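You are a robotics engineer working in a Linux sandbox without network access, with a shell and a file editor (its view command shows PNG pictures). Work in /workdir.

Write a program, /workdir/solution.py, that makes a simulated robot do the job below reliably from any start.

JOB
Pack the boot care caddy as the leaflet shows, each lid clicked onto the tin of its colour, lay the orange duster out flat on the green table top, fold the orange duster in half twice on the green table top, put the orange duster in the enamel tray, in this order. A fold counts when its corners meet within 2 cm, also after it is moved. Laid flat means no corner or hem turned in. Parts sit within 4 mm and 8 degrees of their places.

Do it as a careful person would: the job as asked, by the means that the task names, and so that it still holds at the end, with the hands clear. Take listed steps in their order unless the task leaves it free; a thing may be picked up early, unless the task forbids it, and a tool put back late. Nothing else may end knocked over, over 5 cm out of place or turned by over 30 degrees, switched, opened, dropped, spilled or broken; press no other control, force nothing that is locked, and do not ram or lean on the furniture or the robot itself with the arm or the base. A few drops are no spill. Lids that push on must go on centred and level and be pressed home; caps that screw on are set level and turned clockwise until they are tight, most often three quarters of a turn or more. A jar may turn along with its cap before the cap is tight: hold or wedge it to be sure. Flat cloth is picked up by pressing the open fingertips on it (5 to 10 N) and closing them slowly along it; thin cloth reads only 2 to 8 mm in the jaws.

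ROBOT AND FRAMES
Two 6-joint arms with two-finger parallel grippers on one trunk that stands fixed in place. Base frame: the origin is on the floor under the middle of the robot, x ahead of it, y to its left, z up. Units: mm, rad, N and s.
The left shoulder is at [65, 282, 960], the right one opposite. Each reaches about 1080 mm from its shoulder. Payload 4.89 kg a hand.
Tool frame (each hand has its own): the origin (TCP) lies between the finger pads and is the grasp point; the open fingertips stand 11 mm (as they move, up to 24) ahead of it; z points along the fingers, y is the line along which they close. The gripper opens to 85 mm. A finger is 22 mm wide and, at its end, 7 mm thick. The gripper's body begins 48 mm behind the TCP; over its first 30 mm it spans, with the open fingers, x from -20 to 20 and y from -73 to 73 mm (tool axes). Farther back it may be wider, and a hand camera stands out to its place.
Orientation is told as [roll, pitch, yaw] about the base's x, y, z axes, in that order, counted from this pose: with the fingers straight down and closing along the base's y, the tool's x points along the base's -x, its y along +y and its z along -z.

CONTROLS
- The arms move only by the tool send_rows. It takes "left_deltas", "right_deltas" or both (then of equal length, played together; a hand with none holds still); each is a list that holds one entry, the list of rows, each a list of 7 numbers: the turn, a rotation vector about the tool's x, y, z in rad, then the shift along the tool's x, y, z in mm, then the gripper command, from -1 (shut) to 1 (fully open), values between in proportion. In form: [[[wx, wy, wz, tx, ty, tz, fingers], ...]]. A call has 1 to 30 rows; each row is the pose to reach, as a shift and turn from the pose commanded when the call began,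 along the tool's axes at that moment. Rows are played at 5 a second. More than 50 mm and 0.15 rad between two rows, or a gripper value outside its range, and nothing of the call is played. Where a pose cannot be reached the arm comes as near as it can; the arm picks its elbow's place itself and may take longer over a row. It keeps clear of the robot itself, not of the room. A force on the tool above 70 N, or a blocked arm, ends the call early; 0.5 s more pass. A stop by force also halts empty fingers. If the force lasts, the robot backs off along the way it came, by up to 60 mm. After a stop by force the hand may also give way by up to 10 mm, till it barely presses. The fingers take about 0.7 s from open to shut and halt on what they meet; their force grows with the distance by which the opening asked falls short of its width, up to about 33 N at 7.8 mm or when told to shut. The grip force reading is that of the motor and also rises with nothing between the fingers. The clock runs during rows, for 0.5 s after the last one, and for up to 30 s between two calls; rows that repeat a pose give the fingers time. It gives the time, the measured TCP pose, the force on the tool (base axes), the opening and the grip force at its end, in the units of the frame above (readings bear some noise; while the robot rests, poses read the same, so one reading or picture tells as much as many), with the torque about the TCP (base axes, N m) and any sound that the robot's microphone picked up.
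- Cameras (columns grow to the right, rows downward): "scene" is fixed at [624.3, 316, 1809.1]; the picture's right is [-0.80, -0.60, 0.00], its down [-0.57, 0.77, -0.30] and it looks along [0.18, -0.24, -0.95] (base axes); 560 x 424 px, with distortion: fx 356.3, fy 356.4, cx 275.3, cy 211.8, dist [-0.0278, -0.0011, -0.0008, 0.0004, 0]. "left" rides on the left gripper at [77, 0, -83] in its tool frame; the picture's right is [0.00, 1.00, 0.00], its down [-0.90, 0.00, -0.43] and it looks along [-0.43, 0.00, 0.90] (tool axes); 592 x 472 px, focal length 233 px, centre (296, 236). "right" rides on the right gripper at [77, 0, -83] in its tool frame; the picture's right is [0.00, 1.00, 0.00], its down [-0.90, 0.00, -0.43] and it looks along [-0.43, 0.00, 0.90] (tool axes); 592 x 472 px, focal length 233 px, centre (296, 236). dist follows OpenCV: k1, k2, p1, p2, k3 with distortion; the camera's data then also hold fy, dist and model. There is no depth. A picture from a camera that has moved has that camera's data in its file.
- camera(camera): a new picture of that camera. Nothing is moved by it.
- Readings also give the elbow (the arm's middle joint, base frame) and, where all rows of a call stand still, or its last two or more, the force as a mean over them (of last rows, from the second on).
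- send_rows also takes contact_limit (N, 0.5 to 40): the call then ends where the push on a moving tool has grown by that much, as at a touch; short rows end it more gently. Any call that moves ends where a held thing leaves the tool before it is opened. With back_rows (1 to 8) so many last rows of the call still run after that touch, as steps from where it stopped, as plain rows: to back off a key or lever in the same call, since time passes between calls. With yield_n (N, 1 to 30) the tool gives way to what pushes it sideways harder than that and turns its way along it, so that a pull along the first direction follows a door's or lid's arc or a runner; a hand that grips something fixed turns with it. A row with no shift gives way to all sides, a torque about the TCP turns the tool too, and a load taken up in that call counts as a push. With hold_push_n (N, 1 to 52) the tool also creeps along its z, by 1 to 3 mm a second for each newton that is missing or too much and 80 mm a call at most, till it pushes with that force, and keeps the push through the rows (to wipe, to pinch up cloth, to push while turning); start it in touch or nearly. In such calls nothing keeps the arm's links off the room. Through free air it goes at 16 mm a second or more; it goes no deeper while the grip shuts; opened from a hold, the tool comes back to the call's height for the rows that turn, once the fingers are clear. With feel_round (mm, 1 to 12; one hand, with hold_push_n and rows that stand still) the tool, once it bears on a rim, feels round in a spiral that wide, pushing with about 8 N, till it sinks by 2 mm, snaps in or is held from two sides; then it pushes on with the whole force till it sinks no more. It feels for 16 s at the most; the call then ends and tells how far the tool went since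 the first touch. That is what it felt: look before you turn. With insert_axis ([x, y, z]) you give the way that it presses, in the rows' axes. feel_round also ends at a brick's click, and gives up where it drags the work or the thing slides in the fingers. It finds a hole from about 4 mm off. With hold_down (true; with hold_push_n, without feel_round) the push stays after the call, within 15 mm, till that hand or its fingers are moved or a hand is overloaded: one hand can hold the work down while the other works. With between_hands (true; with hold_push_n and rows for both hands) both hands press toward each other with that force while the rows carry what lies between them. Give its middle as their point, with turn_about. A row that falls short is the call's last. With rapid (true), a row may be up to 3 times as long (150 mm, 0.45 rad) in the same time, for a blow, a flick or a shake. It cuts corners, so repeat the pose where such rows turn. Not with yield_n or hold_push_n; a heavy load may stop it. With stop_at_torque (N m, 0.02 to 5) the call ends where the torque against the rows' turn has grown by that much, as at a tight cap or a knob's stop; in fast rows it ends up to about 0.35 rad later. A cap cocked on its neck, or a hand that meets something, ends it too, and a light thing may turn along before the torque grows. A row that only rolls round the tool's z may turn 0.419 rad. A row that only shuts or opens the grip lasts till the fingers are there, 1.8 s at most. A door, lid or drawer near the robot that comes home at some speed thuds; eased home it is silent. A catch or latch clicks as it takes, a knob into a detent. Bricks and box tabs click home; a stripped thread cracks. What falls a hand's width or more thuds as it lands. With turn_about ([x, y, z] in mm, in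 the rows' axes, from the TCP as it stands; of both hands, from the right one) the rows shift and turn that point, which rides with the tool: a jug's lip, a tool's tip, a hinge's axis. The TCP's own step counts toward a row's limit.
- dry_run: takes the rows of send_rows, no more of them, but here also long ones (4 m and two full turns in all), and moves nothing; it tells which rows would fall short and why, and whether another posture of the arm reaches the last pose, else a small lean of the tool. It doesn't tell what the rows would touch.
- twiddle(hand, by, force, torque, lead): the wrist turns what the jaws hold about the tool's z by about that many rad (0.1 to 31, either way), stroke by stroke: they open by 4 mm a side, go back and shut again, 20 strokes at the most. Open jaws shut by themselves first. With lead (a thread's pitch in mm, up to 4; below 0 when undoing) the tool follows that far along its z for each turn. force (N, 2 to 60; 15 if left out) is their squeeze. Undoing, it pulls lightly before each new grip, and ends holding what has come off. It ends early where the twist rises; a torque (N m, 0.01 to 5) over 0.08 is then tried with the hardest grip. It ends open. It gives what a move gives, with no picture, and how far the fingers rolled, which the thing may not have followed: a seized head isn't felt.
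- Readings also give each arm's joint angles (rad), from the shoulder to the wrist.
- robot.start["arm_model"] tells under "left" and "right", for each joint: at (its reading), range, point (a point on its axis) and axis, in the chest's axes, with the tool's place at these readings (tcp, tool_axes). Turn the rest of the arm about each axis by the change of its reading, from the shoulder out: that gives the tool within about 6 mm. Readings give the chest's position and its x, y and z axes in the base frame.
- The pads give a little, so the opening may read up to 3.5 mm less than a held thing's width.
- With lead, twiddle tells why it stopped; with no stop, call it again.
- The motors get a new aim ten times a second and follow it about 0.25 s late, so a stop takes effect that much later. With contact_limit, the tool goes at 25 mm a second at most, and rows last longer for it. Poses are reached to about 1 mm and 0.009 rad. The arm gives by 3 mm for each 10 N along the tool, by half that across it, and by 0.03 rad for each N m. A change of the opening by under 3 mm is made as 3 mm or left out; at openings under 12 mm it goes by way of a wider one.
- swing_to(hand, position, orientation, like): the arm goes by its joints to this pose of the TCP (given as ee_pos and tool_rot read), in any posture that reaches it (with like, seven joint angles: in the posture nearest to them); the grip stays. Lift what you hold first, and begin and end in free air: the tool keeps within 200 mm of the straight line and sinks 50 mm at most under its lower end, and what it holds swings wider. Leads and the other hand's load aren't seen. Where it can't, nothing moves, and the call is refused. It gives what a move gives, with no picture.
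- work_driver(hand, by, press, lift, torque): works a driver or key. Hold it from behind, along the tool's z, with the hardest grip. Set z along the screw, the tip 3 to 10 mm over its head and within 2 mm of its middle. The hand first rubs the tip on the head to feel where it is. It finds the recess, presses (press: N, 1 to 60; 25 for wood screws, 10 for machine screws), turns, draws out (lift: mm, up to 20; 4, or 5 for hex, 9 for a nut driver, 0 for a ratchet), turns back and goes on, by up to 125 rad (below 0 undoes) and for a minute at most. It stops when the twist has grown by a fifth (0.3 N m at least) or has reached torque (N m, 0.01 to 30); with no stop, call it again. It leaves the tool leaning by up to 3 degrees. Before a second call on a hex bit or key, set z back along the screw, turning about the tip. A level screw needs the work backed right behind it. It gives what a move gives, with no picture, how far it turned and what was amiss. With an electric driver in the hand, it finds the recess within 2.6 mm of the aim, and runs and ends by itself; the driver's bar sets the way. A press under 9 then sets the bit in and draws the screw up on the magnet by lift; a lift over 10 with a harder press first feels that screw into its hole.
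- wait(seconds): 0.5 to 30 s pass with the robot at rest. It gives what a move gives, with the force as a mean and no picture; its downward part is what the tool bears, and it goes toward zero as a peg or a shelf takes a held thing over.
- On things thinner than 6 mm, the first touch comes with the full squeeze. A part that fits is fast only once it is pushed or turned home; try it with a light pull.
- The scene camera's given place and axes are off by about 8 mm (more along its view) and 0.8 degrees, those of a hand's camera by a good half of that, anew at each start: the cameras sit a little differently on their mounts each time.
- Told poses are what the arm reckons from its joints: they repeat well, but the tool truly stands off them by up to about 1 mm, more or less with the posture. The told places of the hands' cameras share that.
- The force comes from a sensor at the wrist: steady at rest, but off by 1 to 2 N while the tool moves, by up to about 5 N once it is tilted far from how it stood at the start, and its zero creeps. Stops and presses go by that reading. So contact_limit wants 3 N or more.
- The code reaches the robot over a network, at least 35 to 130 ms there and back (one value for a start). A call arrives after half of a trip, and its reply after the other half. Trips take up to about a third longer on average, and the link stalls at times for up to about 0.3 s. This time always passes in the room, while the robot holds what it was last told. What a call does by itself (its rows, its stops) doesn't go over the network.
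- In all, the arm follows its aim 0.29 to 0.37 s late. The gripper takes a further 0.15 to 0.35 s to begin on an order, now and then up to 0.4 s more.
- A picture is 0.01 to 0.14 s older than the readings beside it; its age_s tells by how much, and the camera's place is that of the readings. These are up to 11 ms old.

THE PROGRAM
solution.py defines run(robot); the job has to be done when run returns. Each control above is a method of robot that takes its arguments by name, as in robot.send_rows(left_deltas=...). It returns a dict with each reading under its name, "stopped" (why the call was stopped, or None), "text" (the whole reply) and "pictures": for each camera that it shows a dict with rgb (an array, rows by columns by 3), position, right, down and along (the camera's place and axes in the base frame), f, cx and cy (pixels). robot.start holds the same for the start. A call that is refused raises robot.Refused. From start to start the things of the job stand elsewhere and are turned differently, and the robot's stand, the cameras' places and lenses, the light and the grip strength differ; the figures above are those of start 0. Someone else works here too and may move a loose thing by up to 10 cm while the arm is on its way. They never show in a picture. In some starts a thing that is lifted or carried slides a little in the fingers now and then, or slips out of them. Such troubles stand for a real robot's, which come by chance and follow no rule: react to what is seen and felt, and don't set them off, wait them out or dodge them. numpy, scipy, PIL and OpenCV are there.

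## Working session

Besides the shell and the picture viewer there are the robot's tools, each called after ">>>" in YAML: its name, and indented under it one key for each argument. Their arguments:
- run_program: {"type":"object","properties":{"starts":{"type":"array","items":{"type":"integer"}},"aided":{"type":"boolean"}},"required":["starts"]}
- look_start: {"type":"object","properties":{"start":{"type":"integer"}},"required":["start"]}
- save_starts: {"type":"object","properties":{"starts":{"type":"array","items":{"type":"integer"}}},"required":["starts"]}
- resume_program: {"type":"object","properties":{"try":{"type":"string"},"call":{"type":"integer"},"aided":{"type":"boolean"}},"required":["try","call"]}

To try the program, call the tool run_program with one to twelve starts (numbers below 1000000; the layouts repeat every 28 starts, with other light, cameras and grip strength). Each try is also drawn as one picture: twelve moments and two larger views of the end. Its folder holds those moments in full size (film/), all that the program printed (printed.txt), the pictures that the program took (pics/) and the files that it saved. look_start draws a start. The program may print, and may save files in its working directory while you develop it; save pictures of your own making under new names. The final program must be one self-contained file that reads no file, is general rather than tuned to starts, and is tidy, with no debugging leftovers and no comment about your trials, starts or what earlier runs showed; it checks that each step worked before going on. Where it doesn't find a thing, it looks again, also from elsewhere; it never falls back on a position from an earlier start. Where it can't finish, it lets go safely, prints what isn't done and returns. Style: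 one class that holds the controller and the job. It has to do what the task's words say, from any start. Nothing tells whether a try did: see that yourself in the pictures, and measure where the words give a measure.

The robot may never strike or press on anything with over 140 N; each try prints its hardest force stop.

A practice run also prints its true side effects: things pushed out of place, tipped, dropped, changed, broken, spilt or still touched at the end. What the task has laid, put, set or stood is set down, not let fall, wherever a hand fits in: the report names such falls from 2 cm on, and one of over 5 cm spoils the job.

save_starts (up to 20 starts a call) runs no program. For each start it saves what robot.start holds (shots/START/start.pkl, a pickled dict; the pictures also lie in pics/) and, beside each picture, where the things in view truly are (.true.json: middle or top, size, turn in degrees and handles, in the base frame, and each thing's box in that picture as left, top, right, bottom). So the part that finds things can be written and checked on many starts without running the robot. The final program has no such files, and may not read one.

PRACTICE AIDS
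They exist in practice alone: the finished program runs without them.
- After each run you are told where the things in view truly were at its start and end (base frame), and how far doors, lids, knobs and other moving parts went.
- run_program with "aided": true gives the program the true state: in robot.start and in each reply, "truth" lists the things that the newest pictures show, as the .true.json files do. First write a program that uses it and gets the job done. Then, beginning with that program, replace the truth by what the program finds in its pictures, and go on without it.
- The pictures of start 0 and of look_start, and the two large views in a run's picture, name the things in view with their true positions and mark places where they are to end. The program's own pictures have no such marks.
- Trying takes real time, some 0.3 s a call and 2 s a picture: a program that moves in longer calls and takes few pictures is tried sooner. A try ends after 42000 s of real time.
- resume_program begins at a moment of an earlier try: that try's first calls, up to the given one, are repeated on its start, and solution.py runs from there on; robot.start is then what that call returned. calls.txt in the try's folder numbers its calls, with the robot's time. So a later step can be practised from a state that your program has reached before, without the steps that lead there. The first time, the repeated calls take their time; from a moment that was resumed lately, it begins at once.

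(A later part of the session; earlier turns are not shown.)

```bash
cd /workdir && cat dev/front.inc; echo ------; cat dev/side.inc; echo ------; cat dev/x27.body; echo -----; cat src/y_run.py; cat src/z_debug.py
```

```text
def present(j,s,swing,length,jut):
    b=j.bench; fr=j.frame(s); row=toward(heading(b.aside)-swing/2) if abs(swing)>0.6 or fr.width>200 else unit(fr.aside+fr.ahead)
    j.glide({h:j.on_cloth(s,fr.centre+side*105*row) for h,side in SIDE.items()},fr.centre,[(b.edge+(length/2-jut)*b.ahead,swing)])
def jaw(j,h,lean,toe=0.25,yaw=None):
    a=heading(j.bench.ahead) if yaw is None else yaw; u=a-SIDE[h]*toe
    ax=turn(pointing(a,lean-LEAN))@turn(pointing(u,LEAN))@tool_axes(u-SIDE[h]*np.pi/2)
    return split(ax)[::-1]
def clasp(j,places,**k):
    b=j.bench
    def st(back,up,w):
        o={}
        for h,p in places.items():
            yaw,lean=jaw(j,h,LEAN,**k); ax=turn(lean)@tool_axes(yaw)
            o[h]=(at(p-back*b.ahead,TABLE+up)+(fingertip(0)-fingertip(w))*ax[:,2]+w/2*ax[:,1]*np.sign(ax[2,1]),yaw,lean)
        return o
    j.sweep(st(42,80,64),step=45,opening=64)
    j.sweep(st(42,-40,64),st(12,-40,64),settle=1)
    j.sweep(st(0,-40,64),st(0,-6,64),step=10,settle=1)
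    for w in (48,32,16): j.sweep(st(0,-3,w),opening=w,settle=1)
    if 'right' in places: j.cam_target=j.tip('right'); peek(j,'right','at',110)
    j.sweep(st(0,1,0),opening=0,settle=3); j.dbg2('clasped')
def grips(j,s,hands):
    b=j.bench; along=(s.rim-b.edge)@b.ahead; band=s.rim[(along>0)&(along<25)]
    return {h:b.edge-8*b.ahead+SIDE[h]*((SIDE[h]*(band-b.edge)@b.aside).max()-INSET)*b.aside for h in hands}
def stow1(j,s,h='right'):
    b=j.bench; fr=j.frame(s); j.crease=b.ahead; side=SIDE[h]
    j.glide({k:fr.centre+(56-fr.depth/2)*fr.ahead+q*52*fr.aside for k,q in SIDE.items()},fr.centre,[(b.edge+(fr.depth/2-37)*b.ahead,-fr.yaw)],10.0)
    s=report(j,3); j.park(OTHER[h])
    p=grips(j,s,[h])[h]-7*b.ahead-side*7*b.aside; y0=heading(b.ahead)-side*np.pi/4
    clasp(j,{h:p},toe=0,yaw=y0)
    c,ax=j.things[TRAY]; y1=y0+wrap(4*(heading(ax[:,0])+np.pi/4-y0))/4; u=toward(y1)
    def st(p,up,lean,y): return {h:(at(p,TABLE+up),*jaw(j,h,lean,0,y))}
    j.sweep(st(p+10*toward(y0),60,0.8,y0),st(p+60*toward(y0),150,0.3,y0),st(p+80*toward(y0),225,0,y0),step=22)
    j.sweep(st(c[:2]+100*u,225,0,y1),step=25,settle=3); j.dbg2('hang')
    j.cam_target=j.tip(h)-60*UP; peek(j,h,'hang',150)
    j.sweep(st(c[:2]+90*u,186,0,y1),st(c[:2]+40*u,155,0.2,y1),st(c[:2]-35*u,85,0.5,y1),st(c[:2]-76*u,20,0.65,y1),step=15,settle=2); j.dbg2('laid')
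    j.cam_target=j.tip(h); peek(j,h,'laid',150); j.dbg_cloth(None)
    j.grip(h,16,4)
    j.sweep(st(c[:2]-106*u,58,0.65,y1),step=9); j.sweep(st(c[:2]-116*u,140,0.4,y1)); j.duster=c[:2]
def front_fold(j,s,length,low=14):
    b=j.bench; fr=j.frame(s); pl={}; depth={}
    for h,side in SIDE.items():
        far=j.corner(s.rim,np.argmax(s.rim@(fr.ahead+side*fr.aside))).tip
        along=(s.rim-b.edge)@b.ahead; band=s.rim[(along>0)&(along<25)]
        across=side*((side*(band-b.edge)@b.aside).max()-INSET)
        pl[h]=b.edge-8*b.ahead+across*b.aside; depth[h]=length-((far-pl[h])@b.ahead)
    j.P('places',pl,depth)
    clasp(j,pl)
    def st(along,up,lean): return {h:(at(p+along*b.ahead,TABLE+up),*jaw(j,h,lean)) for h,p in pl.items()}
    j.sweep(st(5,60,0.9),st(0,150,0.4),st(-35,298,0.1),step=25,settle=2); j.dbg2('up')
    j.sweep(st(-35,190,0.1),st(60,165,0),st(FAR,135,0),step=22,settle=1)
    j.sweep(st(FAR-35,105,0.3),st(FAR-80,65,0.7),step=15,settle=2)
    goal={}
    for h,side in SIDE.items():
        v=j.silhouette(j.look(h),at(pl[h],TABLE)); j.dbg_cloth(v)
        c=j.corner(v.rim,np.argmax(v.rim@(-b.ahead+side*b.aside)))
        goal[h]=c.tip+depth[h]*b.ahead-side*INSET*b.aside; j.P('goal',h,c.tip,c.blunt,goal[h]-pl[h])
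    mid=(goal['left']+goal['right'])/2; mid-=b.aside*0.6*((mid-(pl['left']+pl['right'])/2)@b.aside); row=unit(goal['left']-goal['right'])*np.linalg.norm(pl['left']-pl['right'])/2
    pl={h:mid+side*row for h,side in SIDE.items()}
    j.sweep(st(10,35,1.0),st(0,low,LEAN),step=12,settle=2); j.dbg2('over')
    j.cam_target=j.tip('right'); peek(j,'right','over',110); j.dbg_cloth(None)
    j.play({h:[(*raised(j.pose(h),3),w) for w in(14,14,14,14)] for h in SIDE})
    j.sweep(st(-38,low+5,LEAN),step=9)
    j.sweep(st(-40,120,0.8))
    j.duster=mid+50*b.ahead
LEAN=1.15; INSET=15; FAR=222
------
def side_cam(j,hand,target,other_pose,yaws=(0,),lean=1.05,dist=270):
    best=None
    for yaw in yaws:
        ax=tool_axes(yaw,lean); pose=target-ax@(dist*np.array([-0.3,0,0.954])+LENS),ax
        g=j.gap({hand:pose,OTHER[hand]:other_pose})
        if j.reaches(hand,pose) and g>30: best=pose; break
    j.P('sidecam',yaw,g,best and best[0])
    j.cam_target=target
    if best: j.travel(hand,best,TABLE+100,opening=85,settle=1)
def peek(j,hand,tag,half=90):
    v=j.look(hand); c=j.project(v,j.cam_target).round().astype(int)
    im=np.ascontiguousarray(np.asarray(v.lens['rgb'])[max(c[1]-half,0):c[1]+half,max(c[0]-half,0):c[0]+half,::-1])
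    im=cv2.resize(im,(440,440),interpolation=cv2.INTER_CUBIC)[::-1,::-1].copy()
    cv2.imwrite(f'near_{j.robot.n:03}.png',cv2.putText(im,tag,(3,432),0,.6,(0,255,255),1))
def close_to(j,hand,goal,inward,drift,rate=4.0,force=6.0):
    o=j.width(hand) if j.opening[hand]>0 else 0
    ws=[*np.arange(o,max(goal,2.5),-rate)[1:],goal,goal]+[goal]*(goal==0)
    j.play({hand:[(j.pose(hand)[0]+at(inward,0)*(o-w)*drift,j.pose(hand)[1],w) for w in ws]},hold_push_n=force)
def finish_fold(j,hands):
    edge,ahead,aside=j.bench.edge,j.bench.ahead,j.bench.aside
    j.hang(edge-40*ahead,170,heading(aside),dict.fromkeys(hands,heading(ahead)))
    j.lay(edge,ahead,[(-40,35),(20,30),(120,15),(205,6)])
    j.tip_over(ahead,38); j.duster,j.crease=edge+145*ahead,ahead
def report(j,before):
    s=j.see_duster(); d=j.progress(s,before); j.dbg_round(d); return s
BUDGET=9999
------
def experiment(j):
    j.pinched={}
    s=j.silhouette(j.look('left'),at(j.bench.centre,TABLE)); fr=j.frame(s)
    present(j,s,np.pi/2-fr.yaw,fr.width,36)
    s=report(j,2)
    front_fold(j,s,fr.width); s=report(j,2)
    stow1(j,s); report(j,3)
-----

    # ---------------------------------------------------------------- the job

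    def run(self):
        steps = ["pack the caddy", "lay the duster flat", "fold it once", "fold it again", "put it in the tray"]
        done = 0
        try:
            if self.survey() and self.pack():
                done = 1 + self.finish_duster()
            self.put_down()
            for hand in SIDE:
                self.park(hand)
        except (RuntimeError, self.robot.Refused) as trouble:
            print("Stopped:", trouble)
        print("Not done: " + ", ".join(steps[done:]) if steps[done:] else "The job is done.")


def run(robot):
    Job(robot).run()


import time, pickle, traceback
np.set_printoptions(precision=1, suppress=True, linewidth=200)
NAMES={'boot care caddy':'wooden caddy','black polish tin':'black tin','red polish tin':'red tin','green polish tin':'green tin','black tin lid':'black lid','red tin lid':'red lid','green tin lid':'green lid','black shoe brush':'black brush','yellow shoe brush':'yellow brush','leather oil bottle':'oil bottle'}
TRUTH={}; LOG=[]; T0=time.time()
def dprint(*a,**k):
    with open('dbg.txt','a') as f: print(*a,file=f)
class Spy:
    def __init__(s,r):
        s.r=r; s.start=r.start; s.Refused=r.Refused; s.n=0; s.take(r.start)
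    def take(s,o):
        t=o.get('truth') or []
        for x in (t if isinstance(t,list) else t['things']): TRUTH[NAMES.get(x['name'],x['name'])]=dict(x,call=s.n)
        s.t=o.get('time_s',getattr(s,'t',0))
    def __getattr__(s,k):
        def f(**kw):
            s.n+=1; o=getattr(s.r,k)(**kw); s.take(o)
            extra=[l for l in o['text'].split('\n') if l and 'joints allow' not in l and 'force on the tool changed' not in l and not l.startswith(('left_','right_','chest','time_s','truth')) ] if k!='camera' else []
            if extra: dprint(f'   [{s.n} t={s.t}]',' | '.join(extra)[:330],flush=True)
            return o
        return f
def _P(self,*a): dprint(f'{self.robot.n:3} t={self.robot.t:.0f} r={time.time()-T0:.0f}',*a,flush=True)
def _err(name,pose):
    t=TRUTH.get(name)
    if not t: return ''
    c=pose[0]+pose[1][:,2]*SIZE[shape_of(name)][2]/2
    y=np.degrees(wrap(2*(heading(pose[1][:,0])-np.radians(t['yaw'])))/2) if shape_of(name) in('caddy','brush') else 0
    return f"err {c-t['centre']} yaw {y:.1f} tilt {np.degrees(np.arccos(min(pose[1][2,2],1))):.1f}/{t['tilt']} @{t['call']}"
def dbg(self,tag,name,*a):
    h=self.packer; _P(self,tag,name,*a,'F',self.force(h),'w',self.width(h))
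def dbg_hand(self,name,view,firm,fit,exp):
    R=self.pose(self.packer)[1]
    _P(self,' inhand',name,*[f and f'e {f.error:.2f} s {f.support:.2f} d {(f.pose[0]-exp[0])@R} {np.degrees(Rotation.from_matrix(f.pose[1]@exp[1].T).as_rotvec()@R[:,1]):.1f} |' for f in(firm,fit)],'exp',_err(name,exp))
def dbg_sits(self,name,view,f,others):
    s=self.seat(name)
    _P(self,' SITS',name,f and f'e {f.error:.2f} s {f.support:.2f} shown {f.shown:.2f} col {self.colour_match(view,name,f.pose,others):.2f} d {f.pose[0]-s[0]}',_err(name,s))
def dbg_caddy(self,view,fit):
    _P(self,' caddy',fit and (f'sup {fit.support:.2f} shown {fit.shown:.2f}',_err(CADDY,fit.pose)))
def dbg_plan(self,name,p):
    _P(self,'TOOK',name,p and f'pitch {np.degrees(np.arcsin(p.hold[1][0,2])):.0f} hold {p.hold[0]} room {p.take.room:.1f} {p.put.room:.1f} roll {np.degrees(p.put.roll):.1f} w {self.width(self.packer)}',name in self.things and _err(name,self.things[name]))
def dbg_survey(self):
    _P(self,'mount',{h:m*[1,1,1,1e3,1e3,1e3] for h,m in self.mount.items()},self.table and (self.table.axes[:,1]*100,self.table.low,self.table.high))
    for n in [CADDY,*SEATS]: dprint('    ',n,_err(n,self.things[n]) if n in self.things else 'MISSING')
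for f in (dbg_sits,dbg,dbg_hand,dbg_caddy,dbg_plan,dbg_survey): setattr(Job,f.__name__,f)
Job.P=_P
_look=Job.look
def look(self,c):
    v=_look(self,c)
    for e in LOG: e['extra'].pop('ground',None)
    LOG.append(dict(call=self.robot.n,camera=c,hands=v.hands,mount=dict(self.mount),things=dict(self.things),packed=list(self.packed),table=self.table,truth={k:x for k,x in TRUTH.items()},colour=dict(self.table_colour),extra=dict(bench=self.bench,duster=self.duster,crease=self.crease,ground=self.ground,pinched=dict(self.pinched))))
    pickle.dump(LOG,open('log.pkl','wb')); return v
Job.look=look
import base64
def DT():
    d=TRUTH.get('orange duster',{}); return np.array(d.get('own_corners',np.zeros((4,3))),float)
def dbg2(self,tag):
    _P(self,tag,*[f'{h} tip {self.tip(h)} F {self.force(h)} w {self.width(h)} |' for h in SIDE if self.opening[h]<60])
def dbg_cloth(self,seen,droop=None):
    d=TRUTH.get('orange duster',{})
    _P(self,'CLOTH',seen and f'area {seen.area:.0f} centre {seen.centre} cut {seen.cut}','open',d.get('lies_open'),'top',d.get('top_z'),DT().astype(int).tolist(),'@',d.get('call'))
    if seen is None: return
    c=np.round(seen.centre); c[0]-=40*(droop is not None); pl=self.grid(c,220,1)
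    im=np.ascontiguousarray(self.plan_view(seen.view,pl,TABLE+2,np.asarray(seen.view.lens['rgb']))[0][::-1,::-1,::-1])
    px=lambda p:(int(220-(p[1]-c[1])),int(220-(p[0]-c[0])))
    for q in seen.rim[::4]: cv2.circle(im,px(q),0,(255,255,0),-1)
    for k,q in enumerate(DT()): cv2.circle(im,px(q),3,(255,0,0),1); cv2.putText(im,f'{k}:{q[2]-740:.0f}',px(q+(0,-5,0)),0,.4,(255,0,0),1)
    cv2.putText(im,f"{self.robot.n} c{c.astype(int)} A{seen.area/900:.0f} open {d.get('lies_open')} top {d.get('top_z',0)-740:.0f}",(3,432),0,.45,(0,0,0),1)
    self.last=(im,px,f'cloth_{self.robot.n:03}.png'); cv2.imwrite(self.last[2],im)
def dbg_raw(self,*hands):
    if not RAW: return
    for h in hands:
        v=self.look(h); im=np.ascontiguousarray(np.asarray(v.lens['rgb'])[:,:,::-1]).copy()
        for k,q in enumerate(DT()): cv2.circle(im,tuple(self.project(v,q).round().astype(int).tolist()),3,(255,0,0),1)
        im=cv2.resize(im[110:470,116:476],(440,440),interpolation=cv2.INTER_CUBIC)[::-1,::-1].copy()
        cv2.imwrite(f'near_{self.robot.n:03}.png',cv2.putText(im,h,(3,432),0,.6,(0,255,255),1))
    self.dbg_cloth(None)
RAW=False; Job.dbg_raw=dbg_raw
def dbg_tray(self,f):
    t=TRUTH.get('enamel tray',{}); _P(self,'TRAY',f and f'{f.error:.2f} {f.support:.2f} {f.shown:.2f} {f.pose[0]} {np.degrees(heading(f.pose[1][:,0])):.0f}',t.get('centre'),t.get('yaw'))
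BUDGET=1000
def dbg_round(self,done):
    c=DT(); D=np.linalg.norm(c[:,None]-c,axis=-1); d=TRUTH.get('orange duster',{})
    _P(self,'ROUND done',done,'open',d.get('lies_open'),'top',d.get('top_z',740)-740,'pairs',np.sort(D[np.triu_indices(4,1)]).round())
    if done<4 and self.robot.t>BUDGET+300*(done>0): raise SystemError('budget')
Job.dbg_round=dbg_round
def dbg_hang(self):
    if HANG: self.look('scene'); self.dbg2('hang'); self.dbg_cloth(None)
HANG=False
Job.dbg_tray=dbg_tray; Job.dbg_hang=dbg_hang
def dbg_spots(self,spots,best):
    _P(self,'stance',best and {h:(round(np.degrees(wrap(w.yaw))),round(np.degrees(w.pitch))) for h,w in best[1].items()},best and round(best[0]))
    if not hasattr(self,"last"): return
    im,px,name=self.last
    for h,(p,u,*_) in spots.items():
        cv2.arrowedLine(im,px(p-23*u),px(p+23*u),(0,0,255) if h=='right' else (0,160,0),2)
    cv2.imwrite(name,im)
Job.dbg_spots=dbg_spots
Job.dbg2=dbg2; Job.dbg_cloth=dbg_cloth
def run(robot):
    try:
        j=Job(Spy(robot))
        if robot.start['time_s']>1:
            states=pickle.loads(base64.b64decode(STATE))
            e=states[min(states,key=lambda t:abs(t-robot.start['time_s']))] if len(states)>1 else list(states.values())[0]
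            for k,v in e.items(): setattr(j,k,v)
            for h in SIDE: j.opening[h]=0. if j.width(h)<12 else j.width(h)
            experiment(j)
        elif 'fresh' in globals(): fresh(j)
        else: j.run()
    except Exception: print(traceback.format_exc()[-700:])
```

```bash
cd /workdir && cat src/e_caddy.py; cat dev/ed.py; cat dev/x.sh; cat dev/sh.sh; cat dev/fake.py
```

```text
    # ---------------------------------------------------------------- packing the caddy

    def seat(self, name):
        return compose(self.things[CADDY], (np.array(SEATS[name], float), np.eye(3)))

    @staticmethod
    def hold(shape, pitch, shift):
        """The tool's pose in the frame of a part that it grips at this pitch, so far from its middle."""
        axes = tool_axes(0, pitch)
        tip = np.array([shift + 6 * np.tan(pitch), 0, GRIP_HEIGHT[shape] + 11 * abs(np.sin(pitch))])
        return tip - fingertip(2 * SIZE[shape][1]) * axes[:, 2], axes

    def best_turn(self, name, pose, hold, spare, lift, rolls=(0,)):
        """The turn of a part about its upright axis, and its roll, that suit the hand best at this pose."""
        hand, shape = self.packer, shape_of(name)
        others = {other: place for other, place in self.things.items() if other != name}
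        best = None
        for yaw in np.radians(np.arange(0, 360, 180 if shape == "brush" else 12)):
            for roll in rolls:
                twist = spin(yaw) @ turn((roll, 0, 0))
                tool = compose((pose[0], pose[1] @ twist), hold)
                if self.reaches(hand, tool, 3) and self.reaches(hand, raised(tool, lift), 3):
                    room = self.room(tool, 2 * SIZE[shape][1] + spare, others)
                    cost = (160 * abs(roll) + 1.5 * abs(self.posture(hand, tool)[2])
                            - 0.4 * min(room, 15) - 5 * min(room - 1.5, 0))
                    if best is None or cost < best.cost:
                        best = SimpleNamespace(cost=cost, twist=twist, roll=roll, room=room, tool=tool)
                    break
        return best

    def plan(self, name):
        """Chooses how to hold a part so that the hand reaches, and has room at, both ends of its way."""
        shape = shape_of(name)
        rolls = np.radians(sorted(np.arange(-18, 19, 1.5), key=abs)) if shape == "brush" else (0,)
        pitches = np.radians(sorted(np.arange(-30, 31, 5), key=abs))
        best = None
        for pitch, shift in itertools.product(pitches, (0, -12, 12, -24, 24) if shape == "brush" else (0,)):
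            cost = 20 * abs(pitch) + 0.1 * abs(shift)
            if best and cost - 10 > best.cost:
                continue
            hold = self.hold(shape, pitch, shift)
            put = self.best_turn(name, self.seat(name), hold, 5, 28, rolls)
            take = put and self.best_turn(name, self.things[name], hold, 12, 40, rolls[:13])
            if take and (best is None or cost + put.cost + take.cost < best.cost):
                best = SimpleNamespace(cost=cost + put.cost + take.cost, hold=hold, put=put, take=take)
        return best

    def take(self, name):
        """Picks a part up from the table; gives the plan by which it is held."""
        hand, shape = self.packer, shape_of(name)
        width, height = 2 * SIZE[shape][1], SIZE[shape][2]
        for _ in range(4):
            if name not in self.things and not self.search(name):
                return None
            plan, before = self.plan(name), self.things[name]
            if plan is None:
                return None
            opening = width + np.clip(8 + plan.take.room, 7, 16)
            over = raised(plan.take.tool, 92 - GRIP_HEIGHT[shape])
            self.travel(hand, over, over[0][2], opening=opening, settle=2)
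            if not self.update(self.look(hand), before[0], 170, name):
                self.search(name)
                continue
            plan = self.plan(name)
            if plan is None or np.linalg.norm(self.things[name][0] - before[0]) > 25:
                continue
            tool = plan.take.tool
            opening = width + np.clip(8 + plan.take.room, 7, 16)
            self.travel(hand, raised(tool, max(height, 34) + 8 - GRIP_HEIGHT[shape]), over[0][2] - 3,
                        opening=opening, settle=1)
            if not self.move(hand, tool, contact_limit=5):
                self.grip(hand, 0)
                if abs(self.width(hand) - width + 0.5) < 3:
                    return plan
                self.grip(hand, opening)
            self.move(hand, raised(self.pose(hand), 80))
        return None

    def holds(self, name):
        return abs(self.width(self.packer) - 2 * SIZE[shape_of(name)][1] + 0.5) < 4

    def carry_height(self, name, goal):
        """The level of a carried part's foot that takes it and the hand over all that stands on its way."""
        start, level = self.pose(self.packer)[0], TABLE + 62
        for other, (position, _) in self.things.items():
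            gap = min(np.linalg.norm((start + share * (goal - start) - position)[:2]) for share in np.linspace(0, 1, 30))
            if other != name and gap < 130:
                level = max(level, position[2] + SIZE[shape_of(other)][2] + 12)
        return level

    def see_in_hand(self, view, name, held):
        """Where a held part sits in the tool's frame, as it may have slid or tipped between the pads."""
        tool = self.pose(self.packer)
        expected = compose(tool, held)
        lengthwise, closing, upright = expected[1].T

        def shift(direction, size):
            return (*size * direction, 0, 0, 0)

        def tip(size):
            return (*np.cross(upright * SIZE[shape_of(name)][2], size * closing), *size * closing)

        firm = self.fit(view, name, expected, [shift(lengthwise, 2.5)], slight=[shift(closing, 2)])
        loose = [self.fit(view, name, expected, [shift(lengthwise, size), shift(upright, size), tip(0.03 * size)],
                          slight=[shift(closing, 2)]) for size in (3, 7, 14)]
        fit = min(filter(None, loose), key=lambda fit: fit.error, default=None)
        self.dbg_hand(name, view, firm, fit, expected)  #DBG
        if firm and (fit is None or firm.error < fit.error + (0.35 if name == "black brush" else 0.15)):
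            fit = firm
        return compose(invert(tool), fit.pose) if fit and fit.support > 0.6 else None

    def see_caddy(self, view, others):
        """Brings the caddy's pose up to date from a view; tells how far it had moved."""
        before = self.things[CADDY]
        fit = self.fit(view, CADDY, before, self.level_freedoms("caddy", 6), others)
        if not fit or fit.support < 0.7:
            fit = self.detect(view, [CADDY], before[0], 260).get(CADDY)
        self.dbg_caddy(view, fit)  #DBG
        if not fit or fit.support < 0.7:
            return None
        self.things[CADDY] = fit.pose
        self.things.update({name: self.seat(name) for name in self.packed})
        return np.linalg.norm(fit.pose[0] - before[0]) + 100 * np.linalg.norm(fit.pose[1][:, 0] - before[1][:, 0])

    def over_seat(self, name, plan, held, height):
        """The tool pose that has a held part's foot so high over its seat, as upright as the arm can make it."""
        position, axes = self.seat(name)
        planned = axes @ plan.put.twist @ plan.hold[1]
        tipped = Rotation.from_matrix(axes @ plan.put.twist @ held[1].T @ planned.T).as_rotvec()
        for share in (1, 0.75, 0.5, 0.25, 0) if np.linalg.norm(tipped) > 0.05 else (0,):
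            tool = turn(share * tipped) @ planned
            pose = position - tool @ held[0], tool
            if self.reaches(self.packer, raised(pose, 20)):
                break
        return raised(pose, height)

    def sight_seat(self, name, plan, held):
        """Hovers over a part's seat until the caddy is seen to stand still; gives how the part is held."""
        hand = self.packer
        for attempt in range(5):
            seat = self.seat(name)[0]
            over = self.over_seat(name, plan, held, TABLE + 62 - seat[2])
            level = self.carry_height(name, seat) + plan.hold[0][2]
            self.travel(hand, over, level, settle=2)
            for rise in (0, 70, 160):
                if rise:
                    self.move(hand, raised(over, rise), settle=2)
                if not self.holds(name):
                    return None
                view = self.look(hand)
                held = held if rise else self.see_in_hand(view, name, held) or held
                others = {other: pose for other, pose in self.things.items() if other != CADDY}
                moved = self.see_caddy(view, {**others, name: compose(self.pose(hand), held)})
                if moved is not None:
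                    break
            if moved is None or moved < 12:
                break
        return held

    def put(self, name, plan):
        """Carries the held part to its seat, sets it in and lets go."""
        hand, shape = self.packer, shape_of(name)
        held, depth = invert(plan.hold), 8 if shape == "lid" else 14
        del self.things[name]
        for _ in range(4):
            held = self.sight_seat(name, plan, held)
            if held is None:
                return False
            home = self.over_seat(name, plan, held, 0)
            for _ in range(2):
                self.move(hand, raised(home, depth + 4 + 14 * abs(plan.put.roll)), settle=1)
            self.move(hand, raised(home, -3), contact_limit=6)
            self.dbg('touch', name, self.pose(hand)[0] - home[0])  #DBG
            if self.pose(hand)[0][2] - home[0][2] > depth / 2 and self.holds(name):
                self.press(hand, 10, 3)
                self.dbg('pushed', name, self.pose(hand)[0] - home[0])  #DBG
            if self.pose(hand)[0][2] - home[0][2] > depth / 2 and self.holds(name):
                self.press(hand, 12, 5, feel_round=5)
                self.dbg('felt', name, self.pose(hand)[0] - home[0])  #DBG
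                self.move(hand, raised(self.pose(hand), home[0][2] - 3 - self.pose(hand)[0][2]), contact_limit=6)
                self.dbg('touch', name, self.pose(hand)[0] - home[0])  #DBG
            if self.pose(hand)[0][2] - home[0][2] < depth / 2:
                break
        else:
            return False
        self.grip(hand, 2 * SIZE[shape][1] + np.clip(3 + plan.put.room, 5, 10))
        self.move(hand, raised(self.pose(hand), 30 if shape == "lid" else 60))
        return True

    def click(self, name):
        """Presses a lid home on its tin with the shut fingertips."""
        hand, axes = self.packer, self.pose(self.packer)[1]
        lowest = fingertip(0) * axes[:, 2] - 9 * np.clip(10 * axes[2, 0], -1, 1) * axes[:, 0]
        top = self.seat(name)[0] + SIZE["lid"][2] * UP - lowest, axes
        self.move(hand, raised(top, 25), opening=0, settle=3)
        self.move(hand, raised(top, -3), contact_limit=5)
        self.dbg('on lid', name, self.pose(hand)[0] - top[0])  #DBG
        for _ in range(2):
            if not self.snapped():
                self.press(hand, 52, 8)
                self.dbg('pressed', name, self.pose(hand)[0] - top[0])  #DBG
        self.move(hand, raised(top, 50))
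        return self.snapped()

    def snapped(self):
        return any("snap" in sound or "click" in sound for sound in self.heard)

    def sits(self, name):
        """Looks whether a part stands in its seat, from a second side if the first leaves doubt."""
        others = {other: pose for other, pose in self.things.items() if other != CADDY}
        for twist in (0.0, 0.9):
            view = self.look_at(self.packer, self.seat(name)[0] + 20 * UP, 190, twist, opening=85)
            self.see_caddy(view, {**others, name: self.seat(name)})
            seat = self.seat(name)
            fit = self.fit(view, name, seat, self.level_freedoms(shape_of(name), 2), others)
            self.dbg_sits(name, view, fit, others)  #DBG
            if (fit and fit.support > (0.5 if shape_of(name) == "bottle" else 0.65) and np.linalg.norm(fit.pose[0] - seat[0]) < 5
                    and self.colour_match(view, name, fit.pose, others) > 0.5):
                return True
        return False

    def pack(self):
        for name in SEATS:
            for _ in range(3):
                plan = self.take(name)
                self.dbg_plan(name, plan)  #DBG
                self.heard.clear()
                if plan and self.put(name, plan) and (shape_of(name) != "lid" or self.click(name)) and self.sits(name):
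                    self.packed.append(name)
                    self.things[name] = self.seat(name)
                    break
            else:
                return False
        return True

class Ed:
    def __init__(s,name): s.p=f'/workdir/src/{name}.py'; s.s=open(s.p).read()
    def swap(s,name,new):
        """replace method `name` (up to the next method / decorator / section)"""
        import re
        i=s.s.index('\n    def '+name+'(')+1
        m=re.compile(r'\n(    def |    @|    # -----)').search(s.s,i+10)
        k=m.start()+1 if m else len(s.s)
        s.s=s.s[:i]+(new.strip('\n')+'\n\n' if new.strip() else '')+s.s[k:]; return s
    def rep(s,a,b):
        assert a in s.s,a
        s.s=s.s.replace(a,b); return s
    def save(s): open(s.p,'w').write(s.s)
#!/bin/bash
# x.sh TEMPLATE RUN:call 'python assignments'
cd /workdir; (cat dev/lab2.py; echo "$3"; cat dev/$1.tmpl) > dev/cur.py; dev/res.sh dev/cur.py $2
#!/bin/bash
cd /workdir; dev/show.sh $1 "TRAY|stance|pressed|caddy|bench|'left': array|pushed|${2:-zzz}" ${3:-0.8} ${4:-4} | grep -v -E '^ +(File|~|self\.|return|raise|\^)' | sed -E 's/ r=[0-9]+//; s/area [0-9]+ centre \[[^]]*\] cut [A-Za-z]+//; s/ @ [0-9]+$//; s/, /,/g; s/ +/ /g; s/array//g'
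from off import *
class Fake:
    class Refused(Exception): pass
    def __init__(s,e):
        s.p={h:e['hands'][h][:2] for h in SIDE}; s.w={h:85. for h in SIDE}; s.rows=0; s.calls=0; s.gap=1e9; s.reach=0; s.start=s.read()
    def read(s):
        o={'chest position':[0,0,960.],'text':'','stopped':None}
        for h in SIDE:
            o[h+'_ee_pos']=s.p[h][0]; o[h+'_tool_rot']=Rotation.from_matrix(s.p[h][1]@DOWNWARD).as_euler('xyz'); o[h+'_width']=max(s.w[h],2.2); o[h+'_contact_force']=[0,0,0]
        return o
    def send_rows(s,**k):
        s.calls+=1; tr={}
        for h in SIDE:
            if h+'_deltas' not in k: continue
            P,A=s.p[h]; rows=k[h+'_deltas'][0]; tr[h]=[]
            for n,r in enumerate(rows):
                q=P+A@r[3:6],A@turn(r[:3])
                d,a=np.linalg.norm(q[0]-s.p[h][0]),Rotation.from_matrix(q[1].T@s.p[h][1]).magnitude()
                if d>50 or a>0.15: raise s.Refused(f'{h} row {n+1} {d:.0f} {a:.2f}')
                s.p[h]=q; s.w[h]=(r[6]+1)*42.5; tr[h].append(q)
                if not s.j.reaches(h,q,-3): s.bad.add((h,s.calls,round(s.j.posture(h,q)[0],-1),round(s.j.posture(h,q)[2],0)))
        s.rows+=len(rows)
        s.gap=min(s.gap,min(s.j.gap({**s.p,**{h:t[n] for h,t in tr.items()}}) for n in range(len(rows))))
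        return s.read()
def ground(j):
    pl=j.grid((700,0),900,4); loc=pl@j.table.axes[:2,:2]
    bare=np.all((loc>j.table.low)&(loc<j.table.high),-1)
    for n in (CADDY,TRAY):
        p,a=j.things[n]; bare&=distance_to(shape_of(n),(np.dstack([pl,0*bare+TABLE+9])-p)@a)>0
    clear=bare|(loc[...,1]<j.table.low[1]+12)&(loc[...,1]>j.table.low[1]-200)
    j.ground=pl,*(4*(ndimage.distance_transform_edt(f)-ndimage.distance_transform_edt(~f)) for f in (bare,clear))
def entry(run,call=None):
    L=pickle.load(open(f'/workdir/runs/{run}/log.pkl','rb')); e=[x for x in L if call in (None,x['call'])][-1]
    e['extra']['ground']=L[-1]['extra'].get('ground'); return e
def rig(e,verbose=False):
    f=Fake(e); j=Job(f); f.j=j; f.bad=set()
    j.mount=dict(e['mount']); j.things=dict(e['things']); j.calibrated=set(j.mount); j.packed=list(e['packed']); j.table=e['table']; j.table_colour=dict(e['colour'])
    j.bench=e['extra']['bench']; j.duster=e['extra']['duster']; j.ground=e['extra'].get('ground')
    if j.ground is None: ground(j)
    for n in('dbg2','dbg_cloth','dbg_spots','dbg_hang','dbg_round','dbg_raw','P'): setattr(j,n,lambda *a:None)
    if verbose: j.P=lambda *a:print('   ',*a)
    j.look=lambda c:None
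    return j,f,None
def sheet(centre,depth,width,yaw):
    c=np.array([(-1,-1),(1,-1),(1,1),(-1,1),(-1,-1)])*(depth/2,width/2)@spin(yaw)[:2,:2].T+centre
    rim=np.concatenate([np.linspace(a,b,int(np.linalg.norm(b-a)),endpoint=False) for a,b in zip(c,c[1:])])
    return SimpleNamespace(rim=rim,area=depth*width,cut=False,view=None,centre=np.array(centre,float))
def trial(name,j,f,fn):
    f.rows=f.calls=0; f.gap=1e9; f.bad=set(); t=time.time()
    try: fn(); r='ok'
    except (RuntimeError,Fake.Refused) as x:
        import traceback; r=f'FAIL {x} {[q.name for q in traceback.extract_tb(x.__traceback__)][2:]}'
    print(f'{name}: {r} time {f.rows*.2+f.calls*.65:.0f}s gap {f.gap:.0f} cpu {time.time()-t:.1f} {sorted(f.bad)[:4] or ""}')
```

```bash
cd /workdir && cat src/d_survey.py; cat dev/x24.tmpl; ls dev; cat build.sh; cat dev/t26.py
```

```text
    # ---------------------------------------------------------------- looking round

    def look(self, camera):
        return self.prepare(camera, self.robot.camera(camera=camera)["pictures"][camera])

    def look_at(self, hand, target, distance, twist=0.0, opening=None):
        """Takes a picture of a place from above, with the hand twisted so far from the arm's heading."""
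        bearing = self.posture(hand, (target, tool_axes(0)))[1]
        outward = spin(bearing)[:, 1]
        for lean in np.radians(np.arange(0, 60, 4)):
            axes = turn(-lean * outward) @ tool_axes(bearing + twist)
            pose = target - axes @ (distance * np.array([-0.17, 0, 0.985]) + LENS), axes
            pose = raised(pose, max(TABLE + 135 - pose[0][2], 0))
            if self.reaches(hand, pose, 5):
                break
        while self.table and self.room(pose, 85, {}) < 25:
            pose = pose[0] - 10 * self.table.axes[:, 1], pose[1]
        self.travel(hand, pose, TABLE + 135, opening=opening, settle=2)
        return self.look(hand)

    def bare_table(self, views, places):
        """Where any of the views shows the green of the table."""
        bare = np.zeros(places.shape[:2], bool)
        for view in views:
            tone, shown = self.plan_view(view, places, TABLE)
            green = shown & (self.likeness(tone, "table") > 0.8)
            bare |= ndimage.binary_opening(green, iterations=2)
        return bare

    def map_table(self, views):
        """Finds the table top as a rectangle, its second axis pointing to the back, where the caddy stands."""
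        places = self.grid((700, 0), 900, 5)
        labels, count = ndimage.label(ndimage.binary_closing(self.bare_table(views, places), iterations=2))
        if not count:
            return
        spots = places[labels == 1 + np.argmax(np.bincount(labels.ravel())[1:])]
        _, (first, second), degrees = cv2.minAreaRect(spots.astype(np.float32))
        axes = spin(np.radians(degrees + 90 * (second > first)))
        middle = np.median(spots, 0)
        behind = self.things[CADDY][0][:2] - middle if CADDY in self.things else middle
        axes = axes @ spin(np.pi * (behind @ axes[:2, 1] < 0))
        low, high = np.percentile(spots @ axes[:2, :2], (0.05, 99.95), axis=0)
        if CADDY in self.things:
            low[1] = np.percentile(spots @ axes[:2, 1], 0.7)
            high[1] = low[1] + TABLE_DEPTH
        self.table = SimpleNamespace(axes=axes, low=low, high=high, back=high[1])

    def on_table(self, place, margin=0):
        if self.table is None:
            return True
        local = (place @ self.table.axes)[:2]
        return bool(np.all(local > self.table.low - margin) and np.all(local < self.table.high + margin))

    def calibrate(self, hand, sightings):
        """Finds how a hand's camera sits on its mount from things that it saw from several sides."""
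        groups = []
        for name, fit in sightings:
            group = next((g for g in groups if g[0] == name and np.linalg.norm(g[1][0].pose[0] - fit.pose[0]) < 22
                          and (name != CADDY or g[1][0].pose[1][:, 0] @ fit.pose[1][:, 0] > 0.99)), None)
            if group:
                group[1].append(fit)
            else:
                groups.append((name, [fit]))

        def misfit(values):
            errors = [values[:3] / 20, values[3:6] / 0.04]
            for (name, fits), (dx, dy, yaw) in zip(groups, values[6:].reshape(-1, 3)):
                errors.append([0.01 * yaw])
                for fit in fits:
                    axes = spin(yaw) @ fits[0].pose[1] if name == CADDY else fit.pose[1]
                    points = fits[0].pose[0] + (dx, dy, 0) + fit.local @ axes.T
                    pixels = self.project(fit.view, points, self.camera_pose(fit.view, values[:6]))
                    errors.append(fit.trust * np.sum((pixels - fit.pixels) * fit.normals, 1))
            return np.concatenate(errors)

        start = np.concatenate([self.mount.get(hand, np.zeros(6)), np.zeros(3 * len(groups))])
        for scale in (2.0, 0.4):
            start = least_squares(misfit, start, loss="cauchy", f_scale=scale, x_scale="jac", max_nfev=15).x
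        self.mount[hand] = start[:6]

    def find_caddy(self, views):
        """Goes to look at the likeliest places of the caddy until it is seen well."""
        guesses = [guess for view in views for guess in self.guess_blocks(view, CADDY, (700, 0), 700)
                   if self.on_table(guess[1])]
        places = [guess[1] for guess in sorted(guesses, key=lambda guess: -guess[0])]
        tried = []
        for place in places[:6] + self.table_spots():
            if any(np.linalg.norm(place - other) < 90 for other in tried):
                continue
            tried.append(place)
            hand = "left" if place[1] > 0 else "right"
            view = self.look_at(hand, place, 290, opening=85)
            fits = []
            for depth in (0, -7, 7, -14, 14, -21, 21):
                self.mount[hand] = np.array([0, 0, depth, 0, 0, 0], float)
                self.aim(view)
                fits += [(fit, self.mount[hand]) for fit in self.detect(view, [CADDY], place, 300).values()]
                if fits and fits[-1][0].merit > 0.9:
                    break
            fit, self.mount[hand] = max(fits, key=lambda pair: pair[0].merit, default=(None, np.zeros(6)))
            self.aim(view)
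            if fit and fit.merit > 0.68:
                self.things[CADDY] = fit.pose
                return view
        return None

    def table_spots(self):
        """Places from which the table within the arms' reach can be searched."""
        spots = [at((x, y), TABLE) for y in range(-600, 700, 200) for x in range(350, 1000, 200)]
        return [spot for spot in spots if self.on_table(spot, 30)]

    def survey(self):
        """Finds the table, the caddy and its parts, and calibrates the camera of the hand that packs."""
        views = [self.prepare(camera, picture) for camera, picture in self.state["pictures"].items()]
        self.map_table(views)
        first = self.find_caddy(views)
        if first is None:
            return False
        hand = self.packer = "left" if self.things[CADDY][0][1] > 0 else "right"
        self.park(OTHER[hand])
        views.append(first)
        self.map_table(views)
        along, backward = self.table.axes[:, 0], self.table.axes[:, 1]
        caddy = self.things[CADDY][0]
        front = caddy + backward * (self.table.low[1] + 150 - caddy @ backward)
        inward = along * np.sign((self.table.low[0] + self.table.high[0]) / 2 - caddy @ along)
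        for shift, twist in ((0, 1.4), (230, 0.0), (100, -1.4)):
            views.append(self.look_at(hand, front + shift * inward, 270, twist))
        self.map_table(views)
        own = [view for view in views if view.camera == hand]
        for _ in range(2):
            sightings = []
            for view in own:
                self.aim(view)
                sightings += self.detect(view, [CADDY, *SEATS], front + 100 * inward + 80 * backward, 400).items()
            self.calibrate(hand, [(name, fit) for name, fit in sightings
                                  if shape_of(name) in ("caddy", "lid", "tin") and fit.merit > 0.65])
        for name, fit in sorted(sightings, key=lambda sighting: sighting[1].merit * sighting[1].shown):
            self.things[name] = fit.pose
        for name in SEATS:
            if name not in self.things:
                self.search(name)
        return True

    def update(self, view, centre, reach, wanted):
        """Brings the places of the loose parts up to date from a view; tells whether it shows the wanted one."""
        found = self.detect(view, [name for name in SEATS if name not in self.packed], centre, reach)
        for name, fit in found.items():
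            if fit.shown > 0.7 if name == wanted else fit.shown > 0.9 and fit.merit > 0.75:
                self.things[name] = fit.pose
        return wanted in found and found[wanted].shown > 0.7

    def search(self, name):
        """Looks over the table for a part, beginning where it or the caddy was last seen."""
        last = self.things.pop(name, self.things[CADDY])[0]
        spots = sorted(self.table_spots(), key=lambda spot: np.linalg.norm(spot - last))
        for spot in [at(last, TABLE)] + spots[:8]:
            if self.update(self.look_at(self.packer, spot, 270, opening=85), spot, 300, name):
                return True
        return False

def experiment(j):
    global ROUNDS
    j.pinched={}
    if j.ground is None:
        pl=j.grid((700,0),900,4); loc=pl@j.table.axes[:2,:2]
        bare=np.all((loc>j.table.low)&(loc<j.table.high),-1)&~((pl[...,0]>880)&(pl[...,1]<-140))
        for n in (CADDY,TRAY):
            p,a=j.things[n]; bare&=distance_to(shape_of(n),(np.dstack([pl,0*bare+TABLE+9])-p)@a)>0
        clear=bare|(loc[...,1]<j.table.low[1]+12)&(loc[...,1]>j.table.low[1]-200)
        j.ground=pl,*(4*(ndimage.distance_transform_edt(f)-ndimage.distance_transform_edt(~f)) for f in (bare,clear))
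    ROUNDS=NR
    j.P('DONE',j.finish_duster()); j.see_duster()
clasp.inc
colstat.py
cur.py
e1.py
e2.py
e3.py
e_caddy_v1.txt
ed.py
f_cloth_v1.txt
f_cloth_v2.txt
f_cloth_v3.txt
f_cloth_v4.txt
fake.py
front.inc
kin0.py
lab.py
lab2.py
nip.inc
off.py
res.sh
sh.sh
show.sh
side.inc
stroke.inc
t1.py
t10.py
t11.py
t12.py
t13.py
t14.py
t15.py
t16.py
t17.py
t18.py
t19.py
t2.py
t20.py
t21.py
t22.py
t23.py
t24.py
t25.py
t26.py
t3.py
t4.py
t5.py
t6.py
t7.py
t8.py
t9.py
tidy.inc
tmp.tmpl
ut.py
x.sh
x1.py
x10.tmpl
x11.tmpl
x12.tmpl
x13.tmpl
x14.tmpl
x15.tmpl
x16.tmpl
x17.tmpl
x18.tmpl
x19.tmpl
x2.py
x20.tmpl
x21.tmpl
x22.tmpl
x23.tmpl
x24.tmpl
x25.tmpl
x26.tmpl
x27.body
x27.tmpl
x28.tmpl
x3.py
x4.py
x5.py
x6.py
x7.py
x8.py
x9.tmpl
xlib.py
#!/bin/bash
cd /workdir
if [ "$1" = final ]; then cat src/[a-y]_*.py | grep -v '#DBG' > solution.py; else cat src/[a-z]_*.py > solution.py; fi
python3 -m py_compile solution.py && wc -l solution.py
from fake import *
exec(open('/workdir/dev/front.inc').read()); peek=lambda *a:None
for run in ('058_start205','058_start215','058_start223'):
    j,f,_=rig(entry(run)); b=j.bench; a=heading(b.ahead)
    f.p={h:(at(j.shoulder(h)+(400,0,0),TABLE+290),tool_axes(0)) for h in SIDE}; j.state.update(f.read())
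    def report(j,n): j.park('right'); j.look_at('left',at(b.edge+50*b.ahead,TABLE),340); return sheet(b.edge+40*b.ahead,150,150,a)
    trial(run+' turn',j,f,lambda:present(j,sheet(b.edge+140*b.ahead,150,300,a),np.pi/2,300,36))
    report(j,0)
    trial(run+' stow',j,f,lambda:stow1(j,sheet(b.edge+100*b.ahead,150,150,a)))
```

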